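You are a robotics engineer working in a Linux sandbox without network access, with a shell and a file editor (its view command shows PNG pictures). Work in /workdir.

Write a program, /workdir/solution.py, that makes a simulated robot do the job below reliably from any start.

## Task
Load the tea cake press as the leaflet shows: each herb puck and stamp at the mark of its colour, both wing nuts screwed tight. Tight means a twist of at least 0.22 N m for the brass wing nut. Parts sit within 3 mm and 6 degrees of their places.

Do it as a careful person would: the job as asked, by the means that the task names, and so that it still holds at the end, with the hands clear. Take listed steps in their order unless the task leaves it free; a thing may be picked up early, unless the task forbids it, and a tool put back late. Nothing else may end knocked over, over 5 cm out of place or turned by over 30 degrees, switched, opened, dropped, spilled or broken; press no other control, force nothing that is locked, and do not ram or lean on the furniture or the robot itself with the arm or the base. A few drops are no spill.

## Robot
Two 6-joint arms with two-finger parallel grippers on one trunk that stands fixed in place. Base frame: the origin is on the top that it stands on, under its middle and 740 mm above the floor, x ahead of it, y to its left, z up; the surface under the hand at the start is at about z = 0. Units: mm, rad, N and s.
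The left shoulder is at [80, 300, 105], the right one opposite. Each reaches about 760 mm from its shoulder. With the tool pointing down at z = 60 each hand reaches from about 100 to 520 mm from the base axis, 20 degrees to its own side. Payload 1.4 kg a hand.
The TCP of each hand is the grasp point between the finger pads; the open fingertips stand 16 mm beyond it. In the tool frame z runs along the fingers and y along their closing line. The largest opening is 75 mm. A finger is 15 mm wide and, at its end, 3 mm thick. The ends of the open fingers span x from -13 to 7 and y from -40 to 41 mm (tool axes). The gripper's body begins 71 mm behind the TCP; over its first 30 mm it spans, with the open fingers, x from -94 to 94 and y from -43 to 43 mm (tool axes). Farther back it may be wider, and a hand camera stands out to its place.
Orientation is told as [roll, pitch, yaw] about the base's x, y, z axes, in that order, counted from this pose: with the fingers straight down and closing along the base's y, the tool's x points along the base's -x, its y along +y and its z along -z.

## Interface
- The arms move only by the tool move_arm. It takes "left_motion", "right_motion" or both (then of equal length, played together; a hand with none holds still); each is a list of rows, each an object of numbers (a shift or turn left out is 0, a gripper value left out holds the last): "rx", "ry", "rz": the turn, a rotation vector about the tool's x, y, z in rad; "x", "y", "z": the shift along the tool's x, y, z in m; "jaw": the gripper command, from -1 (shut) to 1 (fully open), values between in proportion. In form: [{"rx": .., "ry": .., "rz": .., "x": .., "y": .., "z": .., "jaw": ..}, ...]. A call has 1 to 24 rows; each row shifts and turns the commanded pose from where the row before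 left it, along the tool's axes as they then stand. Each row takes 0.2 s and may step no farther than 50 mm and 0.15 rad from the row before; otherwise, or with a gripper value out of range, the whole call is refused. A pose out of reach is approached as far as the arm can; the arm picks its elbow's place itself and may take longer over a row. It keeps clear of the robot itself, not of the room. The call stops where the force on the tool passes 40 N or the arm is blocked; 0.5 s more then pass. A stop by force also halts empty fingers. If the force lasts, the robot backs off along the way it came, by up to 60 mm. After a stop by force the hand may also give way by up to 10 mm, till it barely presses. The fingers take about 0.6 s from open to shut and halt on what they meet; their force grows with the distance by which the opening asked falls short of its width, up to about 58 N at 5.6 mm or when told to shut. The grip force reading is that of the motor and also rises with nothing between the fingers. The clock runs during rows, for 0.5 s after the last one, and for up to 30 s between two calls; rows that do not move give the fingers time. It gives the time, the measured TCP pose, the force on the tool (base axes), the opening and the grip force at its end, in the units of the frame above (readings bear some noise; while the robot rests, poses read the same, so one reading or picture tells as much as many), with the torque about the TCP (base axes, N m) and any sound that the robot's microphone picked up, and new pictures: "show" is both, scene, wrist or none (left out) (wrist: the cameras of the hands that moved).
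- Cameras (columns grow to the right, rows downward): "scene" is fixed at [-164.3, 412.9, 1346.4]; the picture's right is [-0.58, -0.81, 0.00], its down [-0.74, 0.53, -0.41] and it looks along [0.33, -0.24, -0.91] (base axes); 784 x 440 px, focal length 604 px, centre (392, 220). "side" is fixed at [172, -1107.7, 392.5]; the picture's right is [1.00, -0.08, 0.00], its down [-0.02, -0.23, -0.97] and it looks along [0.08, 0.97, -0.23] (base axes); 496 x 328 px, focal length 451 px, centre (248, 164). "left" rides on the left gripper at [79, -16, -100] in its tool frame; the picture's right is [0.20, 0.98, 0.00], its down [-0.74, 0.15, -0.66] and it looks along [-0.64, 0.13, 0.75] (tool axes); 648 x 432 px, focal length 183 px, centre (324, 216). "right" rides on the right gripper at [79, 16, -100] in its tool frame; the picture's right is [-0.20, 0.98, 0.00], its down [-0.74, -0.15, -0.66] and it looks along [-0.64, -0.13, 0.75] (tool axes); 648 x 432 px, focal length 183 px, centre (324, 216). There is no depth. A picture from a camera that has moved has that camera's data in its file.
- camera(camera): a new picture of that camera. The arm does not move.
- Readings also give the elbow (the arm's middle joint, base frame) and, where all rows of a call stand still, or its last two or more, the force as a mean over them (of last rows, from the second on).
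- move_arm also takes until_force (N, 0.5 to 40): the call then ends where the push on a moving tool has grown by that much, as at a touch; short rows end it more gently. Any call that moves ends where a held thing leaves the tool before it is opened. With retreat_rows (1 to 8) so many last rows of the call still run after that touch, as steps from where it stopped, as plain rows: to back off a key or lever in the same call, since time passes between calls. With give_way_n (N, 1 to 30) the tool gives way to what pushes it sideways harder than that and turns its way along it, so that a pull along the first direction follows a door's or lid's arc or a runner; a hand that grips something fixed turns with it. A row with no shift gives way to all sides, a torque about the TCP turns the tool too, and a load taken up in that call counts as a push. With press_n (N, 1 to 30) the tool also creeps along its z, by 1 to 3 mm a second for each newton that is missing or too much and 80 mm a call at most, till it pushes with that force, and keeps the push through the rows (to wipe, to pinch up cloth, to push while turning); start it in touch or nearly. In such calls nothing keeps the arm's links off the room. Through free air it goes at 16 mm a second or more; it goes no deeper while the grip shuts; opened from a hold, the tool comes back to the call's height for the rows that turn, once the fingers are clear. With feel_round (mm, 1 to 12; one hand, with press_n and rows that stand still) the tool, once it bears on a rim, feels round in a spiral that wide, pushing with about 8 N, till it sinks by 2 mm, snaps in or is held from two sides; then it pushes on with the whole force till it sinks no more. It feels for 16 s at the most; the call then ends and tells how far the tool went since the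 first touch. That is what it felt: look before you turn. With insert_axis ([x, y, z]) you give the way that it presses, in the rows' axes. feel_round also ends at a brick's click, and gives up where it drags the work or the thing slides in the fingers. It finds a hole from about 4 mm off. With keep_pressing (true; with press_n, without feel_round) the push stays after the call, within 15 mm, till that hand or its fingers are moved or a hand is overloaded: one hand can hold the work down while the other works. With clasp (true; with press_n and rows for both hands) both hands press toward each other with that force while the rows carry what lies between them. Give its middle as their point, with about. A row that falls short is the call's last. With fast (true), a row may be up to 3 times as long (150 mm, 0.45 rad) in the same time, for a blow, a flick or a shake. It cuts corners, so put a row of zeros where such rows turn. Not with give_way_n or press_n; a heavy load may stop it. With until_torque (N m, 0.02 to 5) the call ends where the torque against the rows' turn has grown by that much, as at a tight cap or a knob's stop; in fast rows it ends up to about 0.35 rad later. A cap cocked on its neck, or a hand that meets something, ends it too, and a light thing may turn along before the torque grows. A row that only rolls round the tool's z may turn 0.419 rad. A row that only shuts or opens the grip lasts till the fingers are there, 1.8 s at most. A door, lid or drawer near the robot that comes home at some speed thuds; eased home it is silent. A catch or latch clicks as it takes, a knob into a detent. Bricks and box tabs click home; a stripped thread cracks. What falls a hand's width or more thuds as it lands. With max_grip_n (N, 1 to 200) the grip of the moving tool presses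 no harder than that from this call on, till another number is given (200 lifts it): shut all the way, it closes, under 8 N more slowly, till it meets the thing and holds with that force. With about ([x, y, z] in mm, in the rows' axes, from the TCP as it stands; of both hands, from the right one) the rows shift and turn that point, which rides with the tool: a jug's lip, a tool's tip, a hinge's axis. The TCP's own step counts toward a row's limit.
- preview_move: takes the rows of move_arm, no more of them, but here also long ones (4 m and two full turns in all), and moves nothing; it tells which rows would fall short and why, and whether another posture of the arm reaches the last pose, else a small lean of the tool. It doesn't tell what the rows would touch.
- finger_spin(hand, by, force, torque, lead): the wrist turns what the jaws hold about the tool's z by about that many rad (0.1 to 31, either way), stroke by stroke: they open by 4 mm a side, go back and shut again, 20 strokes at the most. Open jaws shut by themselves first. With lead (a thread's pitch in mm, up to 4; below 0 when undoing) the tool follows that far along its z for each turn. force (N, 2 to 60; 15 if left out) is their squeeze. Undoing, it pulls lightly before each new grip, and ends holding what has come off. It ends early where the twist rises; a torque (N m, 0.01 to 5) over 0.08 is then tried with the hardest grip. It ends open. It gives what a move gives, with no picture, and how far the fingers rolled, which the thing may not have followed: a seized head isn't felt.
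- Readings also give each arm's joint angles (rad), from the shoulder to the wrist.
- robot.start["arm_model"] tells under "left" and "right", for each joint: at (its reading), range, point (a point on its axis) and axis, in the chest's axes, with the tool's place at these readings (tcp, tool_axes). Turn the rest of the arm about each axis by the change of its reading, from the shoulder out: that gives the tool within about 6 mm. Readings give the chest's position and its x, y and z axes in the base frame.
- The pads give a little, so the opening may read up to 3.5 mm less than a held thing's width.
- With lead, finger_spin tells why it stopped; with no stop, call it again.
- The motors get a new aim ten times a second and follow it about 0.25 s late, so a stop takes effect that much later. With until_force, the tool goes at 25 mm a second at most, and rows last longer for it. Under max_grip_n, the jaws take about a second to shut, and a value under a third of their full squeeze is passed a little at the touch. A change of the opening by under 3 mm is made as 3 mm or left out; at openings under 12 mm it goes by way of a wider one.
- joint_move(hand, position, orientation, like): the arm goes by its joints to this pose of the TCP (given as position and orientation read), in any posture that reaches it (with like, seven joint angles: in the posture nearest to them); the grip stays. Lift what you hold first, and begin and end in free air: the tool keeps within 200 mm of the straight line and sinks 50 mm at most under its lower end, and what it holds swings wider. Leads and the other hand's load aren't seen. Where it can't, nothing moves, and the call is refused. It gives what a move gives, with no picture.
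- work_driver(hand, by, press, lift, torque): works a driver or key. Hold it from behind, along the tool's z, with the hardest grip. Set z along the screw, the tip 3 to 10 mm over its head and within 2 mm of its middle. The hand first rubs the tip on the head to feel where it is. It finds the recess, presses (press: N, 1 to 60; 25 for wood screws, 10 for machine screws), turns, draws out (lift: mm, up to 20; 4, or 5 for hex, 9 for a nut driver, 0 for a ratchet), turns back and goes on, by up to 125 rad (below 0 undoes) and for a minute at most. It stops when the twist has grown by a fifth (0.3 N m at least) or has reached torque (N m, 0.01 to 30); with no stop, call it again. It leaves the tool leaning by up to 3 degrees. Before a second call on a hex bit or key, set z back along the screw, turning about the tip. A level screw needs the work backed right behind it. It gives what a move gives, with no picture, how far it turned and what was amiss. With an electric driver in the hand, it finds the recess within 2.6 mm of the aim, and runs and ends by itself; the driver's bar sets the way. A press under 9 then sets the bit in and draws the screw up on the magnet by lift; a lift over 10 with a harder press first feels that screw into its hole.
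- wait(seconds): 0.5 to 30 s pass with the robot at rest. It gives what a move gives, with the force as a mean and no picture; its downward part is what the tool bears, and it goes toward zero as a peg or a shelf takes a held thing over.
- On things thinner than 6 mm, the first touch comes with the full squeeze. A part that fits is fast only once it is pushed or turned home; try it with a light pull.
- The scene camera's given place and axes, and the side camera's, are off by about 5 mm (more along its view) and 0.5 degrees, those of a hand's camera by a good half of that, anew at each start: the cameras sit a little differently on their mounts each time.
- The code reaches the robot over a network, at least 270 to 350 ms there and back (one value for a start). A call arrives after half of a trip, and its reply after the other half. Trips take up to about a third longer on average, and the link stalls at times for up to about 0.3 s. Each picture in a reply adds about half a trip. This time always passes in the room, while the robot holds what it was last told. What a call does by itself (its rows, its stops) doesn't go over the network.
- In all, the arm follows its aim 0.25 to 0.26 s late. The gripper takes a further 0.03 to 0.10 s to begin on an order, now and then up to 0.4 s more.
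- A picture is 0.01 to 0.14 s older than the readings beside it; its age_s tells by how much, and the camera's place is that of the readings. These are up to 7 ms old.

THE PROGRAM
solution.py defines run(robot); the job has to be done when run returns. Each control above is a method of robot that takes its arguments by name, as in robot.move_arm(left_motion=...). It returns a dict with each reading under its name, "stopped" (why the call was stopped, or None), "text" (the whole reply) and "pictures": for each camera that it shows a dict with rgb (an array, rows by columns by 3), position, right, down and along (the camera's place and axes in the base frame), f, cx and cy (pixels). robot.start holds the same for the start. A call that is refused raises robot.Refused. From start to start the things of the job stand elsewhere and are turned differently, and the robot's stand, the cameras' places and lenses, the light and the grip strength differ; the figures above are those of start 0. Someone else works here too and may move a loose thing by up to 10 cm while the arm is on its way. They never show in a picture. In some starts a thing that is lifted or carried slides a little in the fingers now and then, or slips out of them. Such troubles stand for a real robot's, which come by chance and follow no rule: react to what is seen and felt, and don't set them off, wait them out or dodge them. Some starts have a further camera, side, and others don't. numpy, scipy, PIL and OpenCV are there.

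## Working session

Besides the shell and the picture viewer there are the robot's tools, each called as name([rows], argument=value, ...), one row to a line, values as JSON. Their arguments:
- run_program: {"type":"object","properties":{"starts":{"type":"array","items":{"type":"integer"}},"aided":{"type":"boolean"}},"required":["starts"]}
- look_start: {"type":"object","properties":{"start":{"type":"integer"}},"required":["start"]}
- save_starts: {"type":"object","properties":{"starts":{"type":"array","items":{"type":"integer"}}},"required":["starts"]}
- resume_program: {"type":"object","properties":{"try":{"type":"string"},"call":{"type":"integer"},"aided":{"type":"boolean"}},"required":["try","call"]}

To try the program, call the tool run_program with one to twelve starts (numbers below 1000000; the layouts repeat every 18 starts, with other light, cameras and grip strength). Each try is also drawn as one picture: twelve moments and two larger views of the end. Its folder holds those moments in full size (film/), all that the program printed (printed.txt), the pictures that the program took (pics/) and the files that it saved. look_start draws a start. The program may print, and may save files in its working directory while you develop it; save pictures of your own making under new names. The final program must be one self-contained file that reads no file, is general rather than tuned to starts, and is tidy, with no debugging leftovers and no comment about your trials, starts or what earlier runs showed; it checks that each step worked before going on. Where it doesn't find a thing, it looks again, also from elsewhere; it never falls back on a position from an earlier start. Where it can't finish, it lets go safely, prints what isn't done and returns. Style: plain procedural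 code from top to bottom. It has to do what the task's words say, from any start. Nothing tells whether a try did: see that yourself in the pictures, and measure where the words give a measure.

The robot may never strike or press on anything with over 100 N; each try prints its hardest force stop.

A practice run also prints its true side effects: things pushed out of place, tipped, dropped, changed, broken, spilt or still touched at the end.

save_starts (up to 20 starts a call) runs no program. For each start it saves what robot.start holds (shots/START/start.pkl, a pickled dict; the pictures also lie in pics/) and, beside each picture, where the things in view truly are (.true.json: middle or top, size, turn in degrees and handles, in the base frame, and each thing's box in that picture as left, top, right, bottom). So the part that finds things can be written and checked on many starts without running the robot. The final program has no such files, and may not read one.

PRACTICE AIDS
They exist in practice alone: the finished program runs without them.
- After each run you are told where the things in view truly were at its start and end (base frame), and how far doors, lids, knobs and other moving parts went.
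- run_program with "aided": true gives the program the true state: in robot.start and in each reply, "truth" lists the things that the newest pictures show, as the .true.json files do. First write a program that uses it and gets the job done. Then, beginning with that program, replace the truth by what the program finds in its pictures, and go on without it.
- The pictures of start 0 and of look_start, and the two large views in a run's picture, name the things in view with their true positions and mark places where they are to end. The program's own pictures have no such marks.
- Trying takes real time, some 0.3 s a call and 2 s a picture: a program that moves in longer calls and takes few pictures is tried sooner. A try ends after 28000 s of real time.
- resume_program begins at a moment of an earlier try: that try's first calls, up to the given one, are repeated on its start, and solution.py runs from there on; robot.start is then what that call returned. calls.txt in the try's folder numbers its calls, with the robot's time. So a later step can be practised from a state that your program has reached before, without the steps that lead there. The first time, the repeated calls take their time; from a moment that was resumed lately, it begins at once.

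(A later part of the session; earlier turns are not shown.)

run_program(starts=[376,377,378,379,380,381,382,383,384,385,386,387])

```text
start 376: the program ran to its end; ended at 935 s after 427 calls; force stops 0; side effects: none; picture: runs/056_start376/film.png
truly, at the start (base frame, mm): press bed middle [215.0, 135.0, 59.0], turned 142.0 degrees; mould ring middle [178.0, 521.0, 25.0], turned -24.0 degrees; hawthorn puck middle [262.0, 337.0, 16.0], turned -86.0 degrees; red stamp middle [246.0, -219.0, 27.0], turned 93.0 degrees; mould ring middle [186.0, 415.0, 25.0], turned -86.0 degrees; chrysanthemum puck middle [251.0, 503.0, 16.0], turned -86.0 degrees; yellow stamp middle [315.0, -271.0, 27.0], turned -179.0 degrees; mould ring middle [192.0, 332.0, 25.0], turned -86.0 degrees; mint puck middle [263.0, 447.0, 16.0], turned -28.0 degrees; green stamp middle [291.0, -88.0, 27.0], turned -90.0 degrees; press beam middle [319.0, 424.0, 15.0], turned -86.0 degrees; black collar middle [214.0, -129.0, 15.0], turned 171.0 degrees; black collar middle [160.0, -224.0, 15.0], turned -33.0 degrees; brass wing nut middle [174.0, -74.0, 20.0], turned 55.0 degrees; brass wing nut middle [207.0, -287.0, 20.0], turned -20.0 degrees; press leaflet middle [525.0, -104.0, 133.0], turned -76.0 degrees
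truly, at the end (base frame, mm): press bed middle [215.0, 135.0, 59.0], turned 142.0 degrees; mould ring middle [172.0, 168.0, 35.0], turned -125.0 degrees; hawthorn puck middle [257.0, 102.0, 32.0], turned -132.0 degrees; red stamp middle [257.0, 102.0, 59.0], turned 135.0 degrees; mould ring middle [214.0, 134.0, 35.0], turned 64.0 degrees; chrysanthemum puck middle [215.0, 135.0, 32.0], turned 176.0 degrees; yellow stamp middle [214.0, 134.0, 59.0], turned -119.0 degrees; mould ring middle [257.0, 102.0, 35.0], turned 86.0 degrees; mint puck middle [173.0, 168.0, 32.0], turned -105.0 degrees; green stamp middle [172.0, 167.0, 58.0], turned 175.0 degrees; press beam middle [214.0, 135.0, 85.0], turned 142.0 degrees; black collar middle [133.0, 198.0, 98.0], turned -170.0 degrees; black collar middle [294.0, 72.0, 99.0], turned 101.0 degrees; brass wing nut middle [134.0, 198.0, 117.0], turned -29.0 degrees; brass wing nut middle [295.0, 72.0, 118.0], turned 67.0 degrees; mould board middle [246.0, 419.0, 6.0], turned -86.0 degrees
The press is loaded and both wing nuts are tight.

start 377: the program ran to its end; ended at 914 s after 426 calls; force stops 0; side effects: none; picture: runs/056_start377/film.png
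truly, at the start (base frame, mm): press bed middle [228.0, 106.0, 59.0], turned -32.0 degrees; mould ring middle [279.0, 479.0, 25.0], turned -101.0 degrees; hawthorn puck middle [333.0, 327.0, 16.0], turned 177.0 degrees; red stamp middle [344.0, -265.0, 27.0], turned -107.0 degrees; mould ring middle [263.0, 398.0, 25.0], turned -101.0 degrees; chrysanthemum puck middle [339.0, 480.0, 16.0], turned -77.0 degrees; yellow stamp middle [291.0, -342.0, 27.0], turned 142.0 degrees; mould ring middle [259.0, 327.0, 25.0], turned -66.0 degrees; mint puck middle [333.0, 384.0, 16.0], turned -101.0 degrees; green stamp middle [358.0, -212.0, 27.0], turned -35.0 degrees; press beam middle [394.0, 372.0, 15.0], turned -101.0 degrees; black collar middle [281.0, -201.0, 15.0], turned 28.0 degrees; black collar middle [408.0, -308.0, 7.0], turned -31.0 degrees; brass wing nut middle [265.0, -142.0, 20.0], turned 159.0 degrees; brass wing nut middle [192.0, -333.0, 20.0], turned 46.0 degrees; stamp board middle [296.0, -250.0, 6.0], turned -107.0 degrees
truly, at the end (base frame, mm): press bed middle [228.0, 106.0, 59.0], turned -32.0 degrees; mould ring middle [228.0, 106.0, 35.0], turned 161.0 degrees; red stamp middle [182.0, 134.0, 59.0], turned 151.0 degrees; mould ring middle [182.0, 135.0, 35.0], turned -178.0 degrees; chrysanthemum puck middle [228.0, 107.0, 32.0], turned -158.0 degrees; yellow stamp middle [228.0, 106.0, 59.0], turned -136.0 degrees; mould ring middle [274.0, 79.0, 35.0], turned -105.0 degrees; green stamp middle [274.0, 79.0, 58.0], turned 121.0 degrees; press beam middle [228.0, 107.0, 85.0], turned 148.0 degrees; black collar middle [142.0, 161.0, 99.0], turned 136.0 degrees; black collar middle [315.0, 52.0, 98.0], turned 1.0 degrees; brass wing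 nut middle [142.0, 160.0, 118.0], turned 149.0 degrees; brass wing nut middle [315.0, 53.0, 117.0], turned 5.0 degrees; mould board middle [322.0, 386.0, 6.0], turned -101.0 degrees; stamp board middle [296.0, -250.0, 6.0], turned -107.0 degrees
Mishap at 31 s: the ring slipped out of the fingers.
Mishap at 67 s: the ring slipped out of the fingers.
The press is loaded and both wing nuts are tight.

start 378: the program ran to its end; ended at 1006 s after 456 calls; force stops 0; side effects: none; picture: runs/056_start378/film.png
truly, at the start (base frame, mm): press bed middle [353.0, 119.0, 59.0], turned -90.0 degrees; mould ring middle [229.0, 506.0, 25.0], turned -81.0 degrees; hawthorn puck middle [342.0, 371.0, 16.0], turned -169.0 degrees; red stamp middle [293.0, -208.0, 27.0], turned -10.0 degrees; mould ring middle [243.0, 424.0, 25.0], turned -81.0 degrees; chrysanthemum puck middle [308.0, 547.0, 16.0], turned 18.0 degrees; yellow stamp middle [378.0, -227.0, 27.0], turned 128.0 degrees; mould ring middle [256.0, 342.0, 25.0], turned -81.0 degrees; mint puck middle [299.0, 442.0, 16.0], turned 111.0 degrees; green stamp middle [361.0, -90.0, 27.0], turned -62.0 degrees; press beam middle [374.0, 446.0, 15.0], turned -81.0 degrees; black collar middle [381.0, -161.0, 15.0], turned 104.0 degrees; black collar middle [278.0, -69.0, 15.0], turned -57.0 degrees; brass wing nut middle [219.0, -58.0, 20.0], turned -159.0 degrees; brass wing nut middle [243.0, -262.0, 20.0], turned 103.0 degrees; stamp board middle [300.0, -171.0, 6.0], turned -86.0 degrees
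truly, at the end (base frame, mm): press bed middle [353.0, 119.0, 59.0], turned -90.0 degrees; mould ring middle [353.0, 120.0, 35.0], turned 177.0 degrees; hawthorn puck middle [353.0, 175.0, 32.0], turned 145.0 degrees; red stamp middle [353.0, 174.0, 59.0], turned 66.0 degrees; mould ring middle [353.0, 174.0, 35.0], turned -141.0 degrees; chrysanthemum puck middle [353.0, 120.0, 32.0], turned -106.0 degrees; yellow stamp middle [353.0, 120.0, 59.0], turned 169.0 degrees; mould ring middle [352.0, 65.0, 35.0], turned -20.0 degrees; mint puck middle [353.0, 65.0, 32.0], turned 146.0 degrees; green stamp middle [352.0, 65.0, 58.0], turned -79.0 degrees; press beam middle [352.0, 119.0, 85.0], turned -91.0 degrees; black collar middle [352.0, 17.0, 98.0], turned 130.0 degrees; black collar middle [354.0, 221.0, 99.0], turned 7.0 degrees; brass wing nut middle [352.0, 17.0, 117.0], turned -165.0 degrees; brass wing nut middle [353.0, 221.0, 118.0], turned -156.0 degrees; mould board middle [302.0, 434.0, 6.0], turned -81.0 degrees
Mishap at 639 s: the fingers missed the nut.
The press is loaded and both wing nuts are tight.

start 379: the program ran to its end; ended at 890 s after 418 calls; force stops 0; side effects: none; picture: runs/056_start379/film.png
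truly, at the start (base frame, mm): press bed middle [317.0, 130.0, 59.0], turned -160.0 degrees; mould ring middle [298.0, 506.0, 25.0], turned -114.0 degrees; hawthorn puck middle [304.0, 339.0, 16.0], turned 67.0 degrees; red stamp middle [366.0, -141.0, 27.0], turned 35.0 degrees; mould ring middle [265.0, 430.0, 25.0], turned -114.0 degrees; chrysanthemum puck middle [363.0, 477.0, 16.0], turned -114.0 degrees; yellow stamp middle [398.0, -237.0, 27.0], turned -37.0 degrees; mould ring middle [231.0, 354.0, 25.0], turned -114.0 degrees; mint puck middle [330.0, 402.0, 16.0], turned -114.0 degrees; green stamp middle [366.0, -80.0, 27.0], turned -145.0 degrees; press beam middle [386.0, 376.0, 15.0], turned -114.0 degrees; black collar middle [220.0, -98.0, 15.0], turned 153.0 degrees; black collar middle [313.0, -162.0, 15.0], turned 63.0 degrees; brass wing nut middle [276.0, -81.0, 20.0], turned 73.0 degrees; brass wing nut middle [327.0, -228.0, 20.0], turned 169.0 degrees; mould board middle [320.0, 406.0, 6.0], turned -114.0 degrees
truly, at the end (base frame, mm): press bed middle [317.0, 131.0, 59.0], turned -160.0 degrees; mould ring middle [266.0, 112.0, 35.0], turned -150.0 degrees; hawthorn puck middle [368.0, 150.0, 32.0], turned 76.0 degrees; red stamp middle [369.0, 149.0, 59.0], turned 95.0 degrees; mould ring middle [318.0, 131.0, 35.0], turned 94.0 degrees; chrysanthemum puck middle [318.0, 132.0, 32.0], turned -173.0 degrees; yellow stamp middle [318.0, 130.0, 59.0], turned 12.0 degrees; mould ring middle [368.0, 149.0, 35.0], turned 124.0 degrees; mint puck middle [266.0, 113.0, 32.0], turned 179.0 degrees; green stamp middle [266.0, 112.0, 58.0], turned -32.0 degrees; press beam middle [316.0, 131.0, 85.0], turned -161.0 degrees; black collar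 middle [413.0, 164.0, 99.0], turned 116.0 degrees; black collar middle [221.0, 96.0, 98.0], turned 65.0 degrees; brass wing nut middle [413.0, 165.0, 118.0], turned -163.0 degrees; brass wing nut middle [221.0, 96.0, 117.0], turned -179.0 degrees; mould board middle [320.0, 406.0, 6.0], turned -114.0 degrees
The press is loaded and both wing nuts are tight.

start 380: the program ran to its end; ended at 910 s after 419 calls; force stops 0; side effects: none; picture: runs/056_start380/film.png
truly, at the start (base frame, mm): press bed middle [257.0, 182.0, 59.0], turned 135.0 degrees; mould ring middle [242.0, 566.0, 25.0], turned 9.0 degrees; hawthorn puck middle [318.0, 437.0, 16.0], turned -169.0 degrees; red stamp middle [319.0, -144.0, 27.0], turned -20.0 degrees; mould ring middle [236.0, 495.0, 25.0], turned -83.0 degrees; chrysanthemum puck middle [296.0, 586.0, 16.0], turned -83.0 degrees; yellow stamp middle [338.0, -222.0, 27.0], turned -95.0 degrees; mould ring middle [246.0, 412.0, 25.0], turned -83.0 degrees; mint puck middle [314.0, 513.0, 16.0], turned -34.0 degrees; green stamp middle [364.0, -67.0, 27.0], turned 142.0 degrees; press beam middle [368.0, 511.0, 15.0], turned -83.0 degrees; black collar middle [292.0, -92.0, 15.0], turned 70.0 degrees; black collar middle [209.0, -164.0, 15.0], turned 155.0 degrees; brass wing nut middle [263.0, -44.0, 20.0], turned 175.0 degrees; brass wing nut middle [264.0, -235.0, 20.0], turned 39.0 degrees; mould board middle [296.0, 502.0, 6.0], turned -83.0 degrees
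truly, at the end (base frame, mm): press bed middle [257.0, 182.0, 59.0], turned 135.0 degrees; mould ring middle [257.0, 182.0, 35.0], turned 35.0 degrees; hawthorn puck middle [295.0, 144.0, 32.0], turned 117.0 degrees; red stamp middle [295.0, 142.0, 59.0], turned -3.0 degrees; mould ring middle [220.0, 220.0, 35.0], turned -174.0 degrees; chrysanthemum puck middle [258.0, 181.0, 32.0], turned -172.0 degrees; yellow stamp middle [257.0, 181.0, 59.0], turned -37.0 degrees; mould ring middle [295.0, 143.0, 35.0], turned -40.0 degrees; mint puck middle [219.0, 219.0, 32.0], turned -94.0 degrees; green stamp middle [220.0, 220.0, 59.0], turned 55.0 degrees; press beam middle [257.0, 182.0, 85.0], turned 135.0 degrees; black collar middle [185.0, 254.0, 98.0], turned 109.0 degrees; black collar middle [329.0, 109.0, 99.0], turned -84.0 degrees; brass wing nut middle [185.0, 254.0, 117.0], turned 59.0 degrees; brass wing nut middle [329.0, 109.0, 118.0], turned -171.0 degrees; mould board middle [296.0, 502.0, 6.0], turned -83.0 degrees
Mishap at 56 s: the ring slipped out of the fingers.
Mishap at 158 s: the puck is not where or how it was.
Mishap at 162 s: the puck is not where or how it was.
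The press is loaded and both wing nuts are tight.

start 381: the program ran to its end; ended at 853 s after 403 calls; force stops 0; side effects: none; picture: runs/056_start381/film.png
truly, at the start (base frame, mm): press bed middle [279.0, 140.0, 59.0], turned -3.0 degrees; mould ring middle [234.0, 441.0, 25.0], turned -90.0 degrees; hawthorn puck middle [305.0, 275.0, 16.0], turned -90.0 degrees; red stamp middle [367.0, -192.0, 27.0], turned -95.0 degrees; mould ring middle [234.0, 358.0, 25.0], turned -90.0 degrees; chrysanthemum puck middle [307.0, 460.0, 16.0], turned 160.0 degrees; yellow stamp middle [311.0, -324.0, 27.0], turned 49.0 degrees; mould ring middle [234.0, 275.0, 25.0], turned -90.0 degrees; mint puck middle [307.0, 367.0, 16.0], turned 77.0 degrees; green stamp middle [341.0, -138.0, 27.0], turned -90.0 degrees; press beam middle [367.0, 358.0, 15.0], turned -90.0 degrees; black collar middle [277.0, -213.0, 15.0], turned -128.0 degrees; black collar middle [404.0, -239.0, 7.0], turned 180.0 degrees; brass wing nut middle [283.0, -105.0, 20.0], turned 150.0 degrees; brass wing nut middle [236.0, -307.0, 20.0], turned 102.0 degrees; mould board middle [294.0, 358.0, 6.0], turned -90.0 degrees
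truly, at the end (base frame, mm): press bed middle [279.0, 140.0, 59.0], turned -3.0 degrees; mould ring middle [279.0, 140.0, 35.0], turned -170.0 degrees; hawthorn puck middle [225.0, 143.0, 32.0], turned -125.0 degrees; red stamp middle [225.0, 143.0, 59.0], turned -25.0 degrees; mould ring middle [225.0, 143.0, 35.0], turned -155.0 degrees; chrysanthemum puck middle [278.0, 140.0, 32.0], turned 50.0 degrees; yellow stamp middle [280.0, 140.0, 59.0], turned 126.0 degrees; mould ring middle [333.0, 137.0, 35.0], turned -101.0 degrees; mint puck middle [333.0, 138.0, 32.0], turned 62.0 degrees; green stamp middle [333.0, 138.0, 58.0], turned -70.0 degrees; press beam middle [280.0, 140.0, 85.0], turned 177.0 degrees; black collar middle [178.0, 146.0, 99.0], turned -99.0 degrees; black collar middle [381.0, 135.0, 98.0], turned -90.0 degrees; brass wing nut middle [381.0, 134.0, 117.0], turned 35.0 degrees; brass wing nut middle [178.0, 146.0, 118.0], turned 1.0 degrees; mould board middle [294.0, 358.0, 6.0], turned -90.0 degrees
The press is loaded and both wing nuts are tight.

start 382: the program ran to its end; ended at 966 s after 426 calls; force stops 0; side effects: none; picture: runs/056_start382/film.png
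truly, at the start (base frame, mm): press bed middle [333.0, 181.0, 59.0], turned 79.0 degrees; mould ring middle [243.0, 550.0, 25.0], turned -74.0 degrees; hawthorn puck middle [357.0, 410.0, 16.0], turned -74.0 degrees; red stamp middle [346.0, -130.0, 27.0], turned -178.0 degrees; mould ring middle [267.0, 486.0, 25.0], turned -173.0 degrees; chrysanthemum puck middle [320.0, 544.0, 16.0], turned 98.0 degrees; yellow stamp middle [325.0, -227.0, 27.0], turned -31.0 degrees; mould ring middle [289.0, 390.0, 25.0], turned -74.0 degrees; mint puck middle [338.0, 480.0, 16.0], turned 72.0 degrees; green stamp middle [374.0, -58.0, 27.0], turned 7.0 degrees; press beam middle [393.0, 507.0, 15.0], turned -74.0 degrees; black collar middle [262.0, -127.0, 15.0], turned -91.0 degrees; black collar middle [274.0, -184.0, 15.0], turned -37.0 degrees; brass wing nut middle [282.0, -62.0, 20.0], turned -160.0 degrees; brass wing nut middle [226.0, -259.0, 20.0], turned 120.0 degrees; mould board middle [323.0, 487.0, 6.0], turned -74.0 degrees
truly, at the end (base frame, mm): press bed middle [333.0, 181.0, 59.0], turned 79.0 degrees; mould ring middle [343.0, 234.0, 35.0], turned 147.0 degrees; hawthorn puck middle [324.0, 127.0, 32.0], turned -71.0 degrees; red stamp middle [323.0, 127.0, 59.0], turned -128.0 degrees; mould ring middle [333.0, 180.0, 35.0], turned 152.0 degrees; yellow stamp middle [332.0, 180.0, 59.0], turned 64.0 degrees; mould ring middle [323.0, 128.0, 35.0], turned -75.0 degrees; green stamp middle [343.0, 234.0, 58.0], turned 84.0 degrees; press beam middle [333.0, 182.0, 85.0], turned 79.0 degrees; black collar middle [314.0, 81.0, 99.0], turned -42.0 degrees; black collar middle [352.0, 281.0, 98.0], turned -106.0 degrees; brass wing nut middle [314.0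, 80.0, 118.0], turned 129.0 degrees; brass wing nut middle [352.0, 281.0, 117.0], turned -116.0 degrees; mould board middle [323.0, 487.0, 6.0], turned -74.0 degrees; stamp board middle [301.0, -155.0, 6.0], turned -91.0 degrees
The press is loaded and both wing nuts are tight.

start 383: the program ran to its end; ended at 930 s after 434 calls; force stops 0; side effects: none; picture: runs/056_start383/film.png
truly, at the start (base frame, mm): press bed middle [234.0, 87.0, 59.0], turned 159.0 degrees; mould ring middle [281.0, 481.0, 25.0], turned -105.0 degrees; hawthorn puck middle [324.0, 324.0, 16.0], turned 78.0 degrees; red stamp middle [309.0, -235.0, 27.0], turned 26.0 degrees; mould ring middle [259.0, 401.0, 25.0], turned -105.0 degrees; chrysanthemum puck middle [342.0, 469.0, 16.0], turned 85.0 degrees; yellow stamp middle [346.0, -286.0, 27.0], turned -83.0 degrees; mould ring middle [237.0, 321.0, 25.0], turned -105.0 degrees; mint puck middle [327.0, 382.0, 16.0], turned -105.0 degrees; green stamp middle [303.0, -134.0, 27.0], turned -57.0 degrees; press beam middle [387.0, 366.0, 15.0], turned -105.0 degrees; black collar middle [215.0, -196.0, 15.0], turned 96.0 degrees; black collar middle [362.0, -232.0, 15.0], turned -86.0 degrees; brass wing nut middle [236.0, -106.0, 20.0], turned -5.0 degrees; brass wing nut middle [284.0, -292.0, 20.0], turned 15.0 degrees; mould board middle [317.0, 385.0, 6.0], turned -105.0 degrees
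truly, at the end (base frame, mm): press bed middle [234.0, 87.0, 59.0], turned 159.0 degrees; mould ring middle [234.0, 87.0, 35.0], turned 53.0 degrees; hawthorn puck middle [285.0, 67.0, 32.0], turned 57.0 degrees; red stamp middle [284.0, 67.0, 59.0], turned 179.0 degrees; mould ring middle [284.0, 68.0, 35.0], turned 84.0 degrees; chrysanthemum puck middle [234.0, 86.0, 32.0], turned 1.0 degrees; yellow stamp middle [234.0, 88.0, 59.0], turned -24.0 degrees; mould ring middle [183.0, 107.0, 35.0], turned -135.0 degrees; mint puck middle [183.0, 107.0, 32.0], turned -175.0 degrees; green stamp middle [183.0, 107.0, 58.0], turned -50.0 degrees; press beam middle [233.0, 87.0, 85.0], turned 159.0 degrees; black collar middle [329.0, 50.0, 99.0], turned 138.0 degrees; black collar middle [138.0, 124.0, 98.0], turned -115.0 degrees; brass wing nut middle [139.0, 124.0, 117.0], turned 25.0 degrees; brass wing nut middle [329.0, 50.0, 118.0], turned -32.0 degrees; mould board middle [317.0, 385.0, 6.0], turned -105.0 degrees
The press is loaded and both wing nuts are tight.

start 384: the program ran to its end; ended at 1054 s after 452 calls; force stops 0; side effects: none; picture: runs/056_start384/film.png
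truly, at the start (base frame, mm): press bed middle [271.0, 82.0, 59.0], turned -161.0 degrees; mould ring middle [181.0, 495.0, 25.0], turned -90.0 degrees; hawthorn puck middle [252.0, 329.0, 16.0], turned -90.0 degrees; red stamp middle [283.0, -155.0, 27.0], turned -87.0 degrees; mould ring middle [176.0, 431.0, 25.0], turned -113.0 degrees; chrysanthemum puck middle [252.0, 495.0, 16.0], turned -90.0 degrees; yellow stamp middle [305.0, -209.0, 27.0], turned 86.0 degrees; mould ring middle [181.0, 329.0, 25.0], turned -90.0 degrees; mint puck middle [252.0, 412.0, 16.0], turned -90.0 degrees; green stamp middle [262.0, -84.0, 27.0], turned 23.0 degrees; press beam middle [314.0, 412.0, 15.0], turned -90.0 degrees; black collar middle [191.0, -132.0, 15.0], turned -87.0 degrees; black collar middle [250.0, -274.0, 15.0], turned -18.0 degrees; brass wing nut middle [188.0, -69.0, 20.0], turned -177.0 degrees; brass wing nut middle [198.0, -249.0, 20.0], turned -177.0 degrees; mould board middle [241.0, 412.0, 6.0], turned -90.0 degrees
truly, at the end (base frame, mm): press bed middle [271.0, 82.0, 59.0], turned -161.0 degrees; mould ring middle [270.0, 82.0, 35.0], turned 91.0 degrees; hawthorn puck middle [322.0, 99.0, 32.0], turned -77.0 degrees; red stamp middle [322.0, 99.0, 59.0], turned 103.0 degrees; mould ring middle [322.0, 99.0, 35.0], turned 81.0 degrees; chrysanthemum puck middle [271.0, 82.0, 32.0], turned 171.0 degrees; yellow stamp middle [270.0, 82.0, 59.0], turned -127.0 degrees; mould ring middle [219.0, 65.0, 35.0], turned -110.0 degrees; mint puck middle [220.0, 66.0, 32.0], turned -163.0 degrees; green stamp middle [220.0, 65.0, 58.0], turned 154.0 degrees; press beam middle [272.0, 82.0, 85.0], turned -162.0 degrees; black collar middle [174.0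, 49.0, 98.0], turned -76.0 degrees; black collar middle [367.0, 114.0, 99.0], turned -29.0 degrees; brass wing nut middle [174.0, 49.0, 117.0], turned -1.0 degrees; brass wing nut middle [367.0, 114.0, 118.0], turned 15.0 degrees; mould board middle [241.0, 412.0, 6.0], turned -90.0 degrees
Mishap at 233 s: the stamp is not where or how it was.
Mishap at 296 s: the stamp is not where or how it was.
The press is loaded and both wing nuts are tight.

start 385: the program ran to its end; ended at 927 s after 407 calls; force stops 0; side effects: none; picture: runs/056_start385/film.png
truly, at the start (base frame, mm): press bed middle [311.0, 202.0, 59.0], turned 18.0 degrees; mould ring middle [236.0, 539.0, 25.0], turned -81.0 degrees; hawthorn puck middle [326.0, 357.0, 16.0], turned 52.0 degrees; red stamp middle [365.0, -97.0, 27.0], turned 67.0 degrees; mould ring middle [249.0, 457.0, 25.0], turned -81.0 degrees; chrysanthemum puck middle [298.0, 533.0, 16.0], turned -26.0 degrees; yellow stamp middle [376.0, -184.0, 27.0], turned -119.0 degrees; mould ring middle [263.0, 376.0, 25.0], turned -81.0 degrees; mint puck middle [320.0, 469.0, 16.0], turned -81.0 degrees; green stamp middle [369.0, -1.0, 27.0], turned -7.0 degrees; press beam middle [381.0, 479.0, 15.0], turned -81.0 degrees; black collar middle [263.0, -219.0, 7.0], turned 56.0 degrees; black collar middle [329.0, -39.0, 15.0], turned -94.0 degrees; brass wing nut middle [274.0, 4.0, 20.0], turned 90.0 degrees; brass wing nut middle [275.0, -138.0, 20.0], turned 2.0 degrees; mould board middle [309.0, 467.0, 6.0], turned -81.0 degrees
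truly, at the end (base frame, mm): press bed middle [311.0, 202.0, 59.0], turned 18.0 degrees; mould ring middle [362.0, 219.0, 35.0], turned -111.0 degrees; hawthorn puck middle [260.0, 185.0, 32.0], turned 107.0 degrees; red stamp middle [260.0, 186.0, 59.0], turned -12.0 degrees; mould ring middle [310.0, 202.0, 35.0], turned -148.0 degrees; chrysanthemum puck middle [310.0, 201.0, 32.0], turned -99.0 degrees; yellow stamp middle [310.0, 203.0, 59.0], turned -24.0 degrees; mould ring middle [260.0, 186.0, 35.0], turned -144.0 degrees; mint puck middle [362.0, 218.0, 32.0], turned -98.0 degrees; green stamp middle [362.0, 219.0, 58.0], turned -6.0 degrees; press beam middle [310.0, 203.0, 85.0], turned -162.0 degrees; black collar middle [408.0, 234.0, 98.0], turned 108.0 degrees; black collar middle [215.0, 171.0, 99.0], turned -89.0 degrees; brass wing nut middle [408.0, 234.0, 117.0], turned 30.0 degrees; brass wing nut middle [214.0, 171.0, 118.0], turned -55.0 degrees; mould board middle [309.0, 467.0, 6.0], turned -81.0 degrees
Mishap at 367 s: the collar is not where or how it was.
The press is loaded and both wing nuts are tight.

start 386: the program ran to its end; ended at 1069 s after 479 calls; force stops 0; side effects: none; picture: runs/056_start386/film.png
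truly, at the start (base frame, mm): press bed middle [218.0, 80.0, 59.0], turned -25.0 degrees; mould ring middle [181.0, 445.0, 25.0], turned -90.0 degrees; hawthorn puck middle [246.0, 297.0, 16.0], turned 17.0 degrees; red stamp middle [271.0, -236.0, 27.0], turned -73.0 degrees; mould ring middle [179.0, 340.0, 25.0], turned -1.0 degrees; chrysanthemum puck middle [259.0, 429.0, 16.0], turned -37.0 degrees; yellow stamp middle [299.0, -317.0, 27.0], turned -86.0 degrees; mould ring middle [172.0, 255.0, 25.0], turned -56.0 degrees; mint puck middle [252.0, 362.0, 16.0], turned -90.0 degrees; green stamp middle [265.0, -142.0, 27.0], turned 82.0 degrees; press beam middle [314.0, 362.0, 15.0], turned -90.0 degrees; black collar middle [169.0, -218.0, 15.0], turned -9.0 degrees; black collar middle [278.0, -356.0, 15.0], turned 4.0 degrees; brass wing nut middle [176.0, -133.0, 20.0], turned 167.0 degrees; brass wing nut middle [207.0, -307.0, 20.0], turned -130.0 degrees; stamp board middle [243.0, -240.0, 6.0], turned -86.0 degrees
truly, at the end (base frame, mm): press bed middle [218.0, 80.0, 59.0], turned -25.0 degrees; mould ring middle [218.0, 79.0, 35.0], turned 152.0 degrees; hawthorn puck middle [168.0, 103.0, 32.0], turned -52.0 degrees; red stamp middle [167.0, 103.0, 59.0], turned -124.0 degrees; mould ring middle [168.0, 102.0, 35.0], turned -43.0 degrees; chrysanthemum puck middle [218.0, 80.0, 32.0], turned -125.0 degrees; yellow stamp middle [218.0, 79.0, 59.0], turned -21.0 degrees; mould ring middle [266.0, 57.0, 35.0], turned -117.0 degrees; mint puck middle [266.0, 57.0, 32.0], turned -134.0 degrees; green stamp middle [266.0, 57.0, 59.0], turned 127.0 degrees; press beam middle [217.0, 80.0, 85.0], turned 155.0 degrees; black collar middle [125.0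, 124.0, 99.0], turned 73.0 degrees; black collar middle [309.0, 37.0, 98.0], turned 22.0 degrees; brass wing nut middle [310.0, 37.0, 117.0], turned -159.0 degrees; brass wing nut middle [125.0, 123.0, 118.0], turned -43.0 degrees; mould board middle [241.0, 362.0, 6.0], turned -90.0 degrees
Mishap at 108 s: the ring is not where or how it was.
The press is loaded and both wing nuts are tight.

start 387: the program ran to its end; ended at 899 s after 398 calls; force stops 0; side effects: none; picture: runs/056_start387/film.png
truly, at the start (base frame, mm): press bed middle [240.0, 153.0, 59.0], turned 170.0 degrees; mould ring middle [224.0, 546.0, 25.0], turned -86.0 degrees; hawthorn puck middle [306.0, 385.0, 16.0], turned -86.0 degrees; red stamp middle [359.0, -113.0, 27.0], turned 178.0 degrees; mould ring middle [230.0, 463.0, 25.0], turned -86.0 degrees; chrysanthemum puck middle [295.0, 551.0, 16.0], turned -86.0 degrees; yellow stamp middle [328.0, -206.0, 27.0], turned -15.0 degrees; mould ring middle [235.0, 381.0, 25.0], turned -86.0 degrees; mint puck middle [283.0, 497.0, 16.0], turned -78.0 degrees; green stamp middle [317.0, -29.0, 27.0], turned -143.0 degrees; press beam middle [363.0, 472.0, 15.0], turned -86.0 degrees; black collar middle [207.0, -92.0, 15.0], turned 111.0 degrees; black collar middle [302.0, -94.0, 15.0], turned 79.0 degrees; brass wing nut middle [206.0, -10.0, 20.0], turned 159.0 degrees; brass wing nut middle [263.0, -207.0, 20.0], turned -173.0 degrees; mould board middle [290.0, 467.0, 6.0], turned -86.0 degrees
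truly, at the end (base frame, mm): press bed middle [240.0, 153.0, 59.0], turned 170.0 degrees; mould ring middle [187.0, 162.0, 35.0], turned -164.0 degrees; hawthorn puck middle [293.0, 144.0, 32.0], turned -115.0 degrees; red stamp middle [293.0, 144.0, 59.0], turned -130.0 degrees; mould ring middle [240.0, 152.0, 35.0], turned 93.0 degrees; chrysanthemum puck middle [241.0, 151.0, 32.0], turned -167.0 degrees; yellow stamp middle [240.0, 151.0, 59.0], turned 65.0 degrees; mould ring middle [293.0, 143.0, 35.0], turned 123.0 degrees; mint puck middle [187.0, 161.0, 32.0], turned -167.0 degrees; green stamp middle [187.0, 162.0, 58.0], turned -132.0 degrees; press beam middle [239.0, 152.0, 84.0], turned 170.0 degrees; black collar middle [340.0, 134.0, 99.0], turned 78.0 degrees; black collar middle [139.0, 171.0, 98.0], turned 151.0 degrees; brass wing nut middle [340.0, 135.0, 118.0], turned -148.0 degrees; brass wing nut middle [139.0, 171.0, 117.0], turned -179.0 degrees; mould board middle [290.0, 467.0, 6.0], turned -86.0 degrees
Mishap at 61 s: the ring is not where or how it was.
Mishap at 68 s: the ring is not where or how it was.
The press is loaded and both wing nuts are tight.
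```

```bash
cd /workdir && awk '$2>612 && $2<660' runs/056_start378/calls.txt | tr '\n' ';'; python - <<'E'
import glob,re,cv2,numpy as np,json
def tile(p,s):
    im=cv2.resize(cv2.imread(p)[20:300,170:490],(266,233)); cv2.putText(im,f"{s} "+p.split('/')[-1][:-4],(4,16),0,0.5,(0,255,255),1); return im
rows=[]
for s,lo,hi in ((377,105,150),(382,75,120)):
    run=f'runs/056_start{s}'
    pics=[p for p in sorted(glob.glob(run+'/pics/*.png')) if 'left' in p or 'right' in p]
    sel=[p for p in pics if lo<int(p.split('/')[-1][:3])<hi]
    rows.append(np.hstack([tile(sel[i],s) for i in np.linspace(0,len(sel)-1,6).astype(int)]))
cv2.imwrite('v/chk4.png',np.vstack(rows))
pics=sorted(glob.glob('runs/056_start378/pics/*.png'))
print(); print([p.split('/')[-1][:-4] for p in pics if 270<int(p.split('/')[-1][:3])<400]); print(open(pics[-1][:-4]+'.json').read()[:400])
E
```

```text
278 613.5 s move_arm;279 617.5 s move_arm;280 618.9 s move_arm;281 621.8 s move_arm;282 622.5 s preview_move;283 626.4 s move_arm;284 628.1 s move_arm;285 629.6 s move_arm;286 630.6 s move_arm;287 631.6 s move_arm;288 637.5 s move_arm;289 638.7 s move_arm;290 640.1 s move_arm;291 645.8 s move_arm;292 651.9 s move_arm;293 652.9 s move_arm;
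['272_left', '279_left', '285_left', '291_left', '296_left', '302_left', '307_left', '313_left', '318_left', '323_left', '329_left', '331_left', '332_left', '342_right', '345_left', '350_right', '351_right', '359_right', '368_left', '369_left', '375_left', '376_left', '377_left', '378_left', '379_left', '380_left', '381_left', '385_left', '392_left', '398_left']
{"position": [267.3, 170.0, 202.4], "right": [-0.5407, 0.8412, -0.0119], "down": [0.4994, 0.3322, 0.8001], "along": [0.677, 0.4266, -0.5997], "f": 183.2, "cx": 324.0, "cy": 216.0, "age_s": 0.048}
```

View /workdir/v/chk4.png

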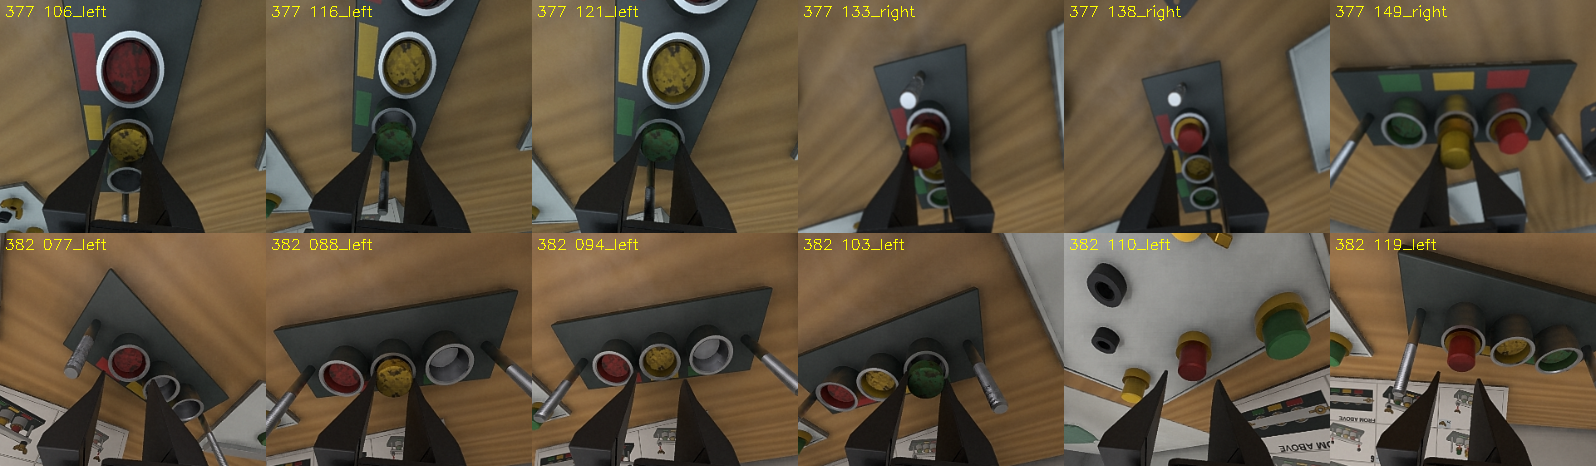

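```bash
cd /workdir && python - <<'E'
import glob,re,cv2,numpy as np,json
pics=[p for p in sorted(glob.glob('runs/056_start378/pics/*.png')) if 322<int(p.split('/')[-1][:3])<370]
ims=[]
for p in pics[:12]:
    im=cv2.imread(p)[60:330,130:530].copy(); cv2.putText(im,p.split('/')[-1][:-4],(4,16),0,0.5,(0,255,255),1); ims.append(im)
while len(ims)%4: ims.append(ims[-1]*0)
cv2.imwrite('v/chk5.png',np.vstack([np.hstack(ims[i:i+4]) for i in range(0,len(ims),4)]))
E
cmp solution.py runs/056_start387/solution.py && cmp solution.py runs/055_start364/solution.py && echo same
```

```text
same
```

View /workdir/v/chk5.png

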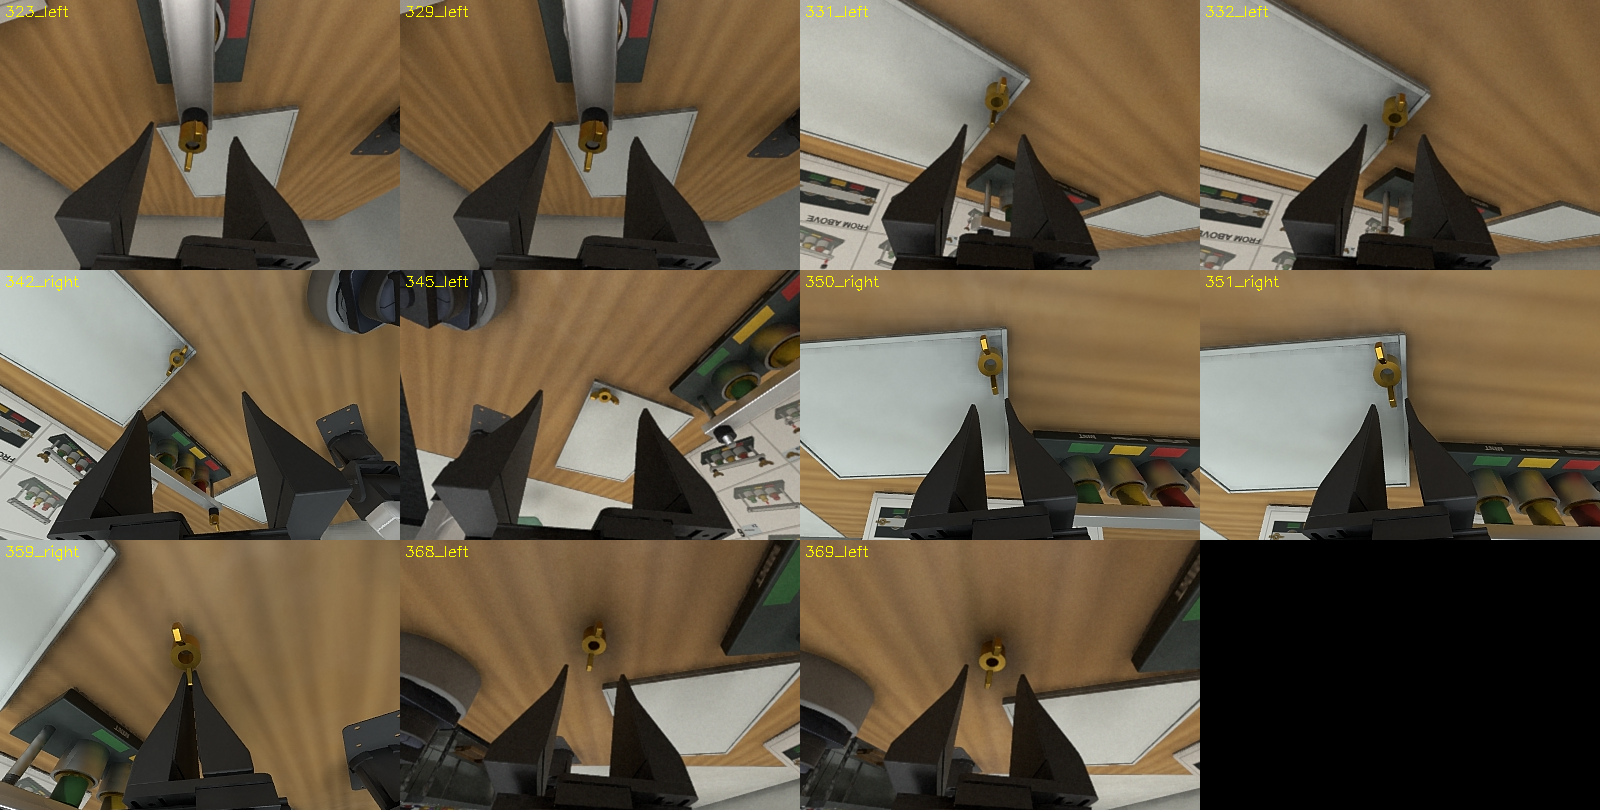

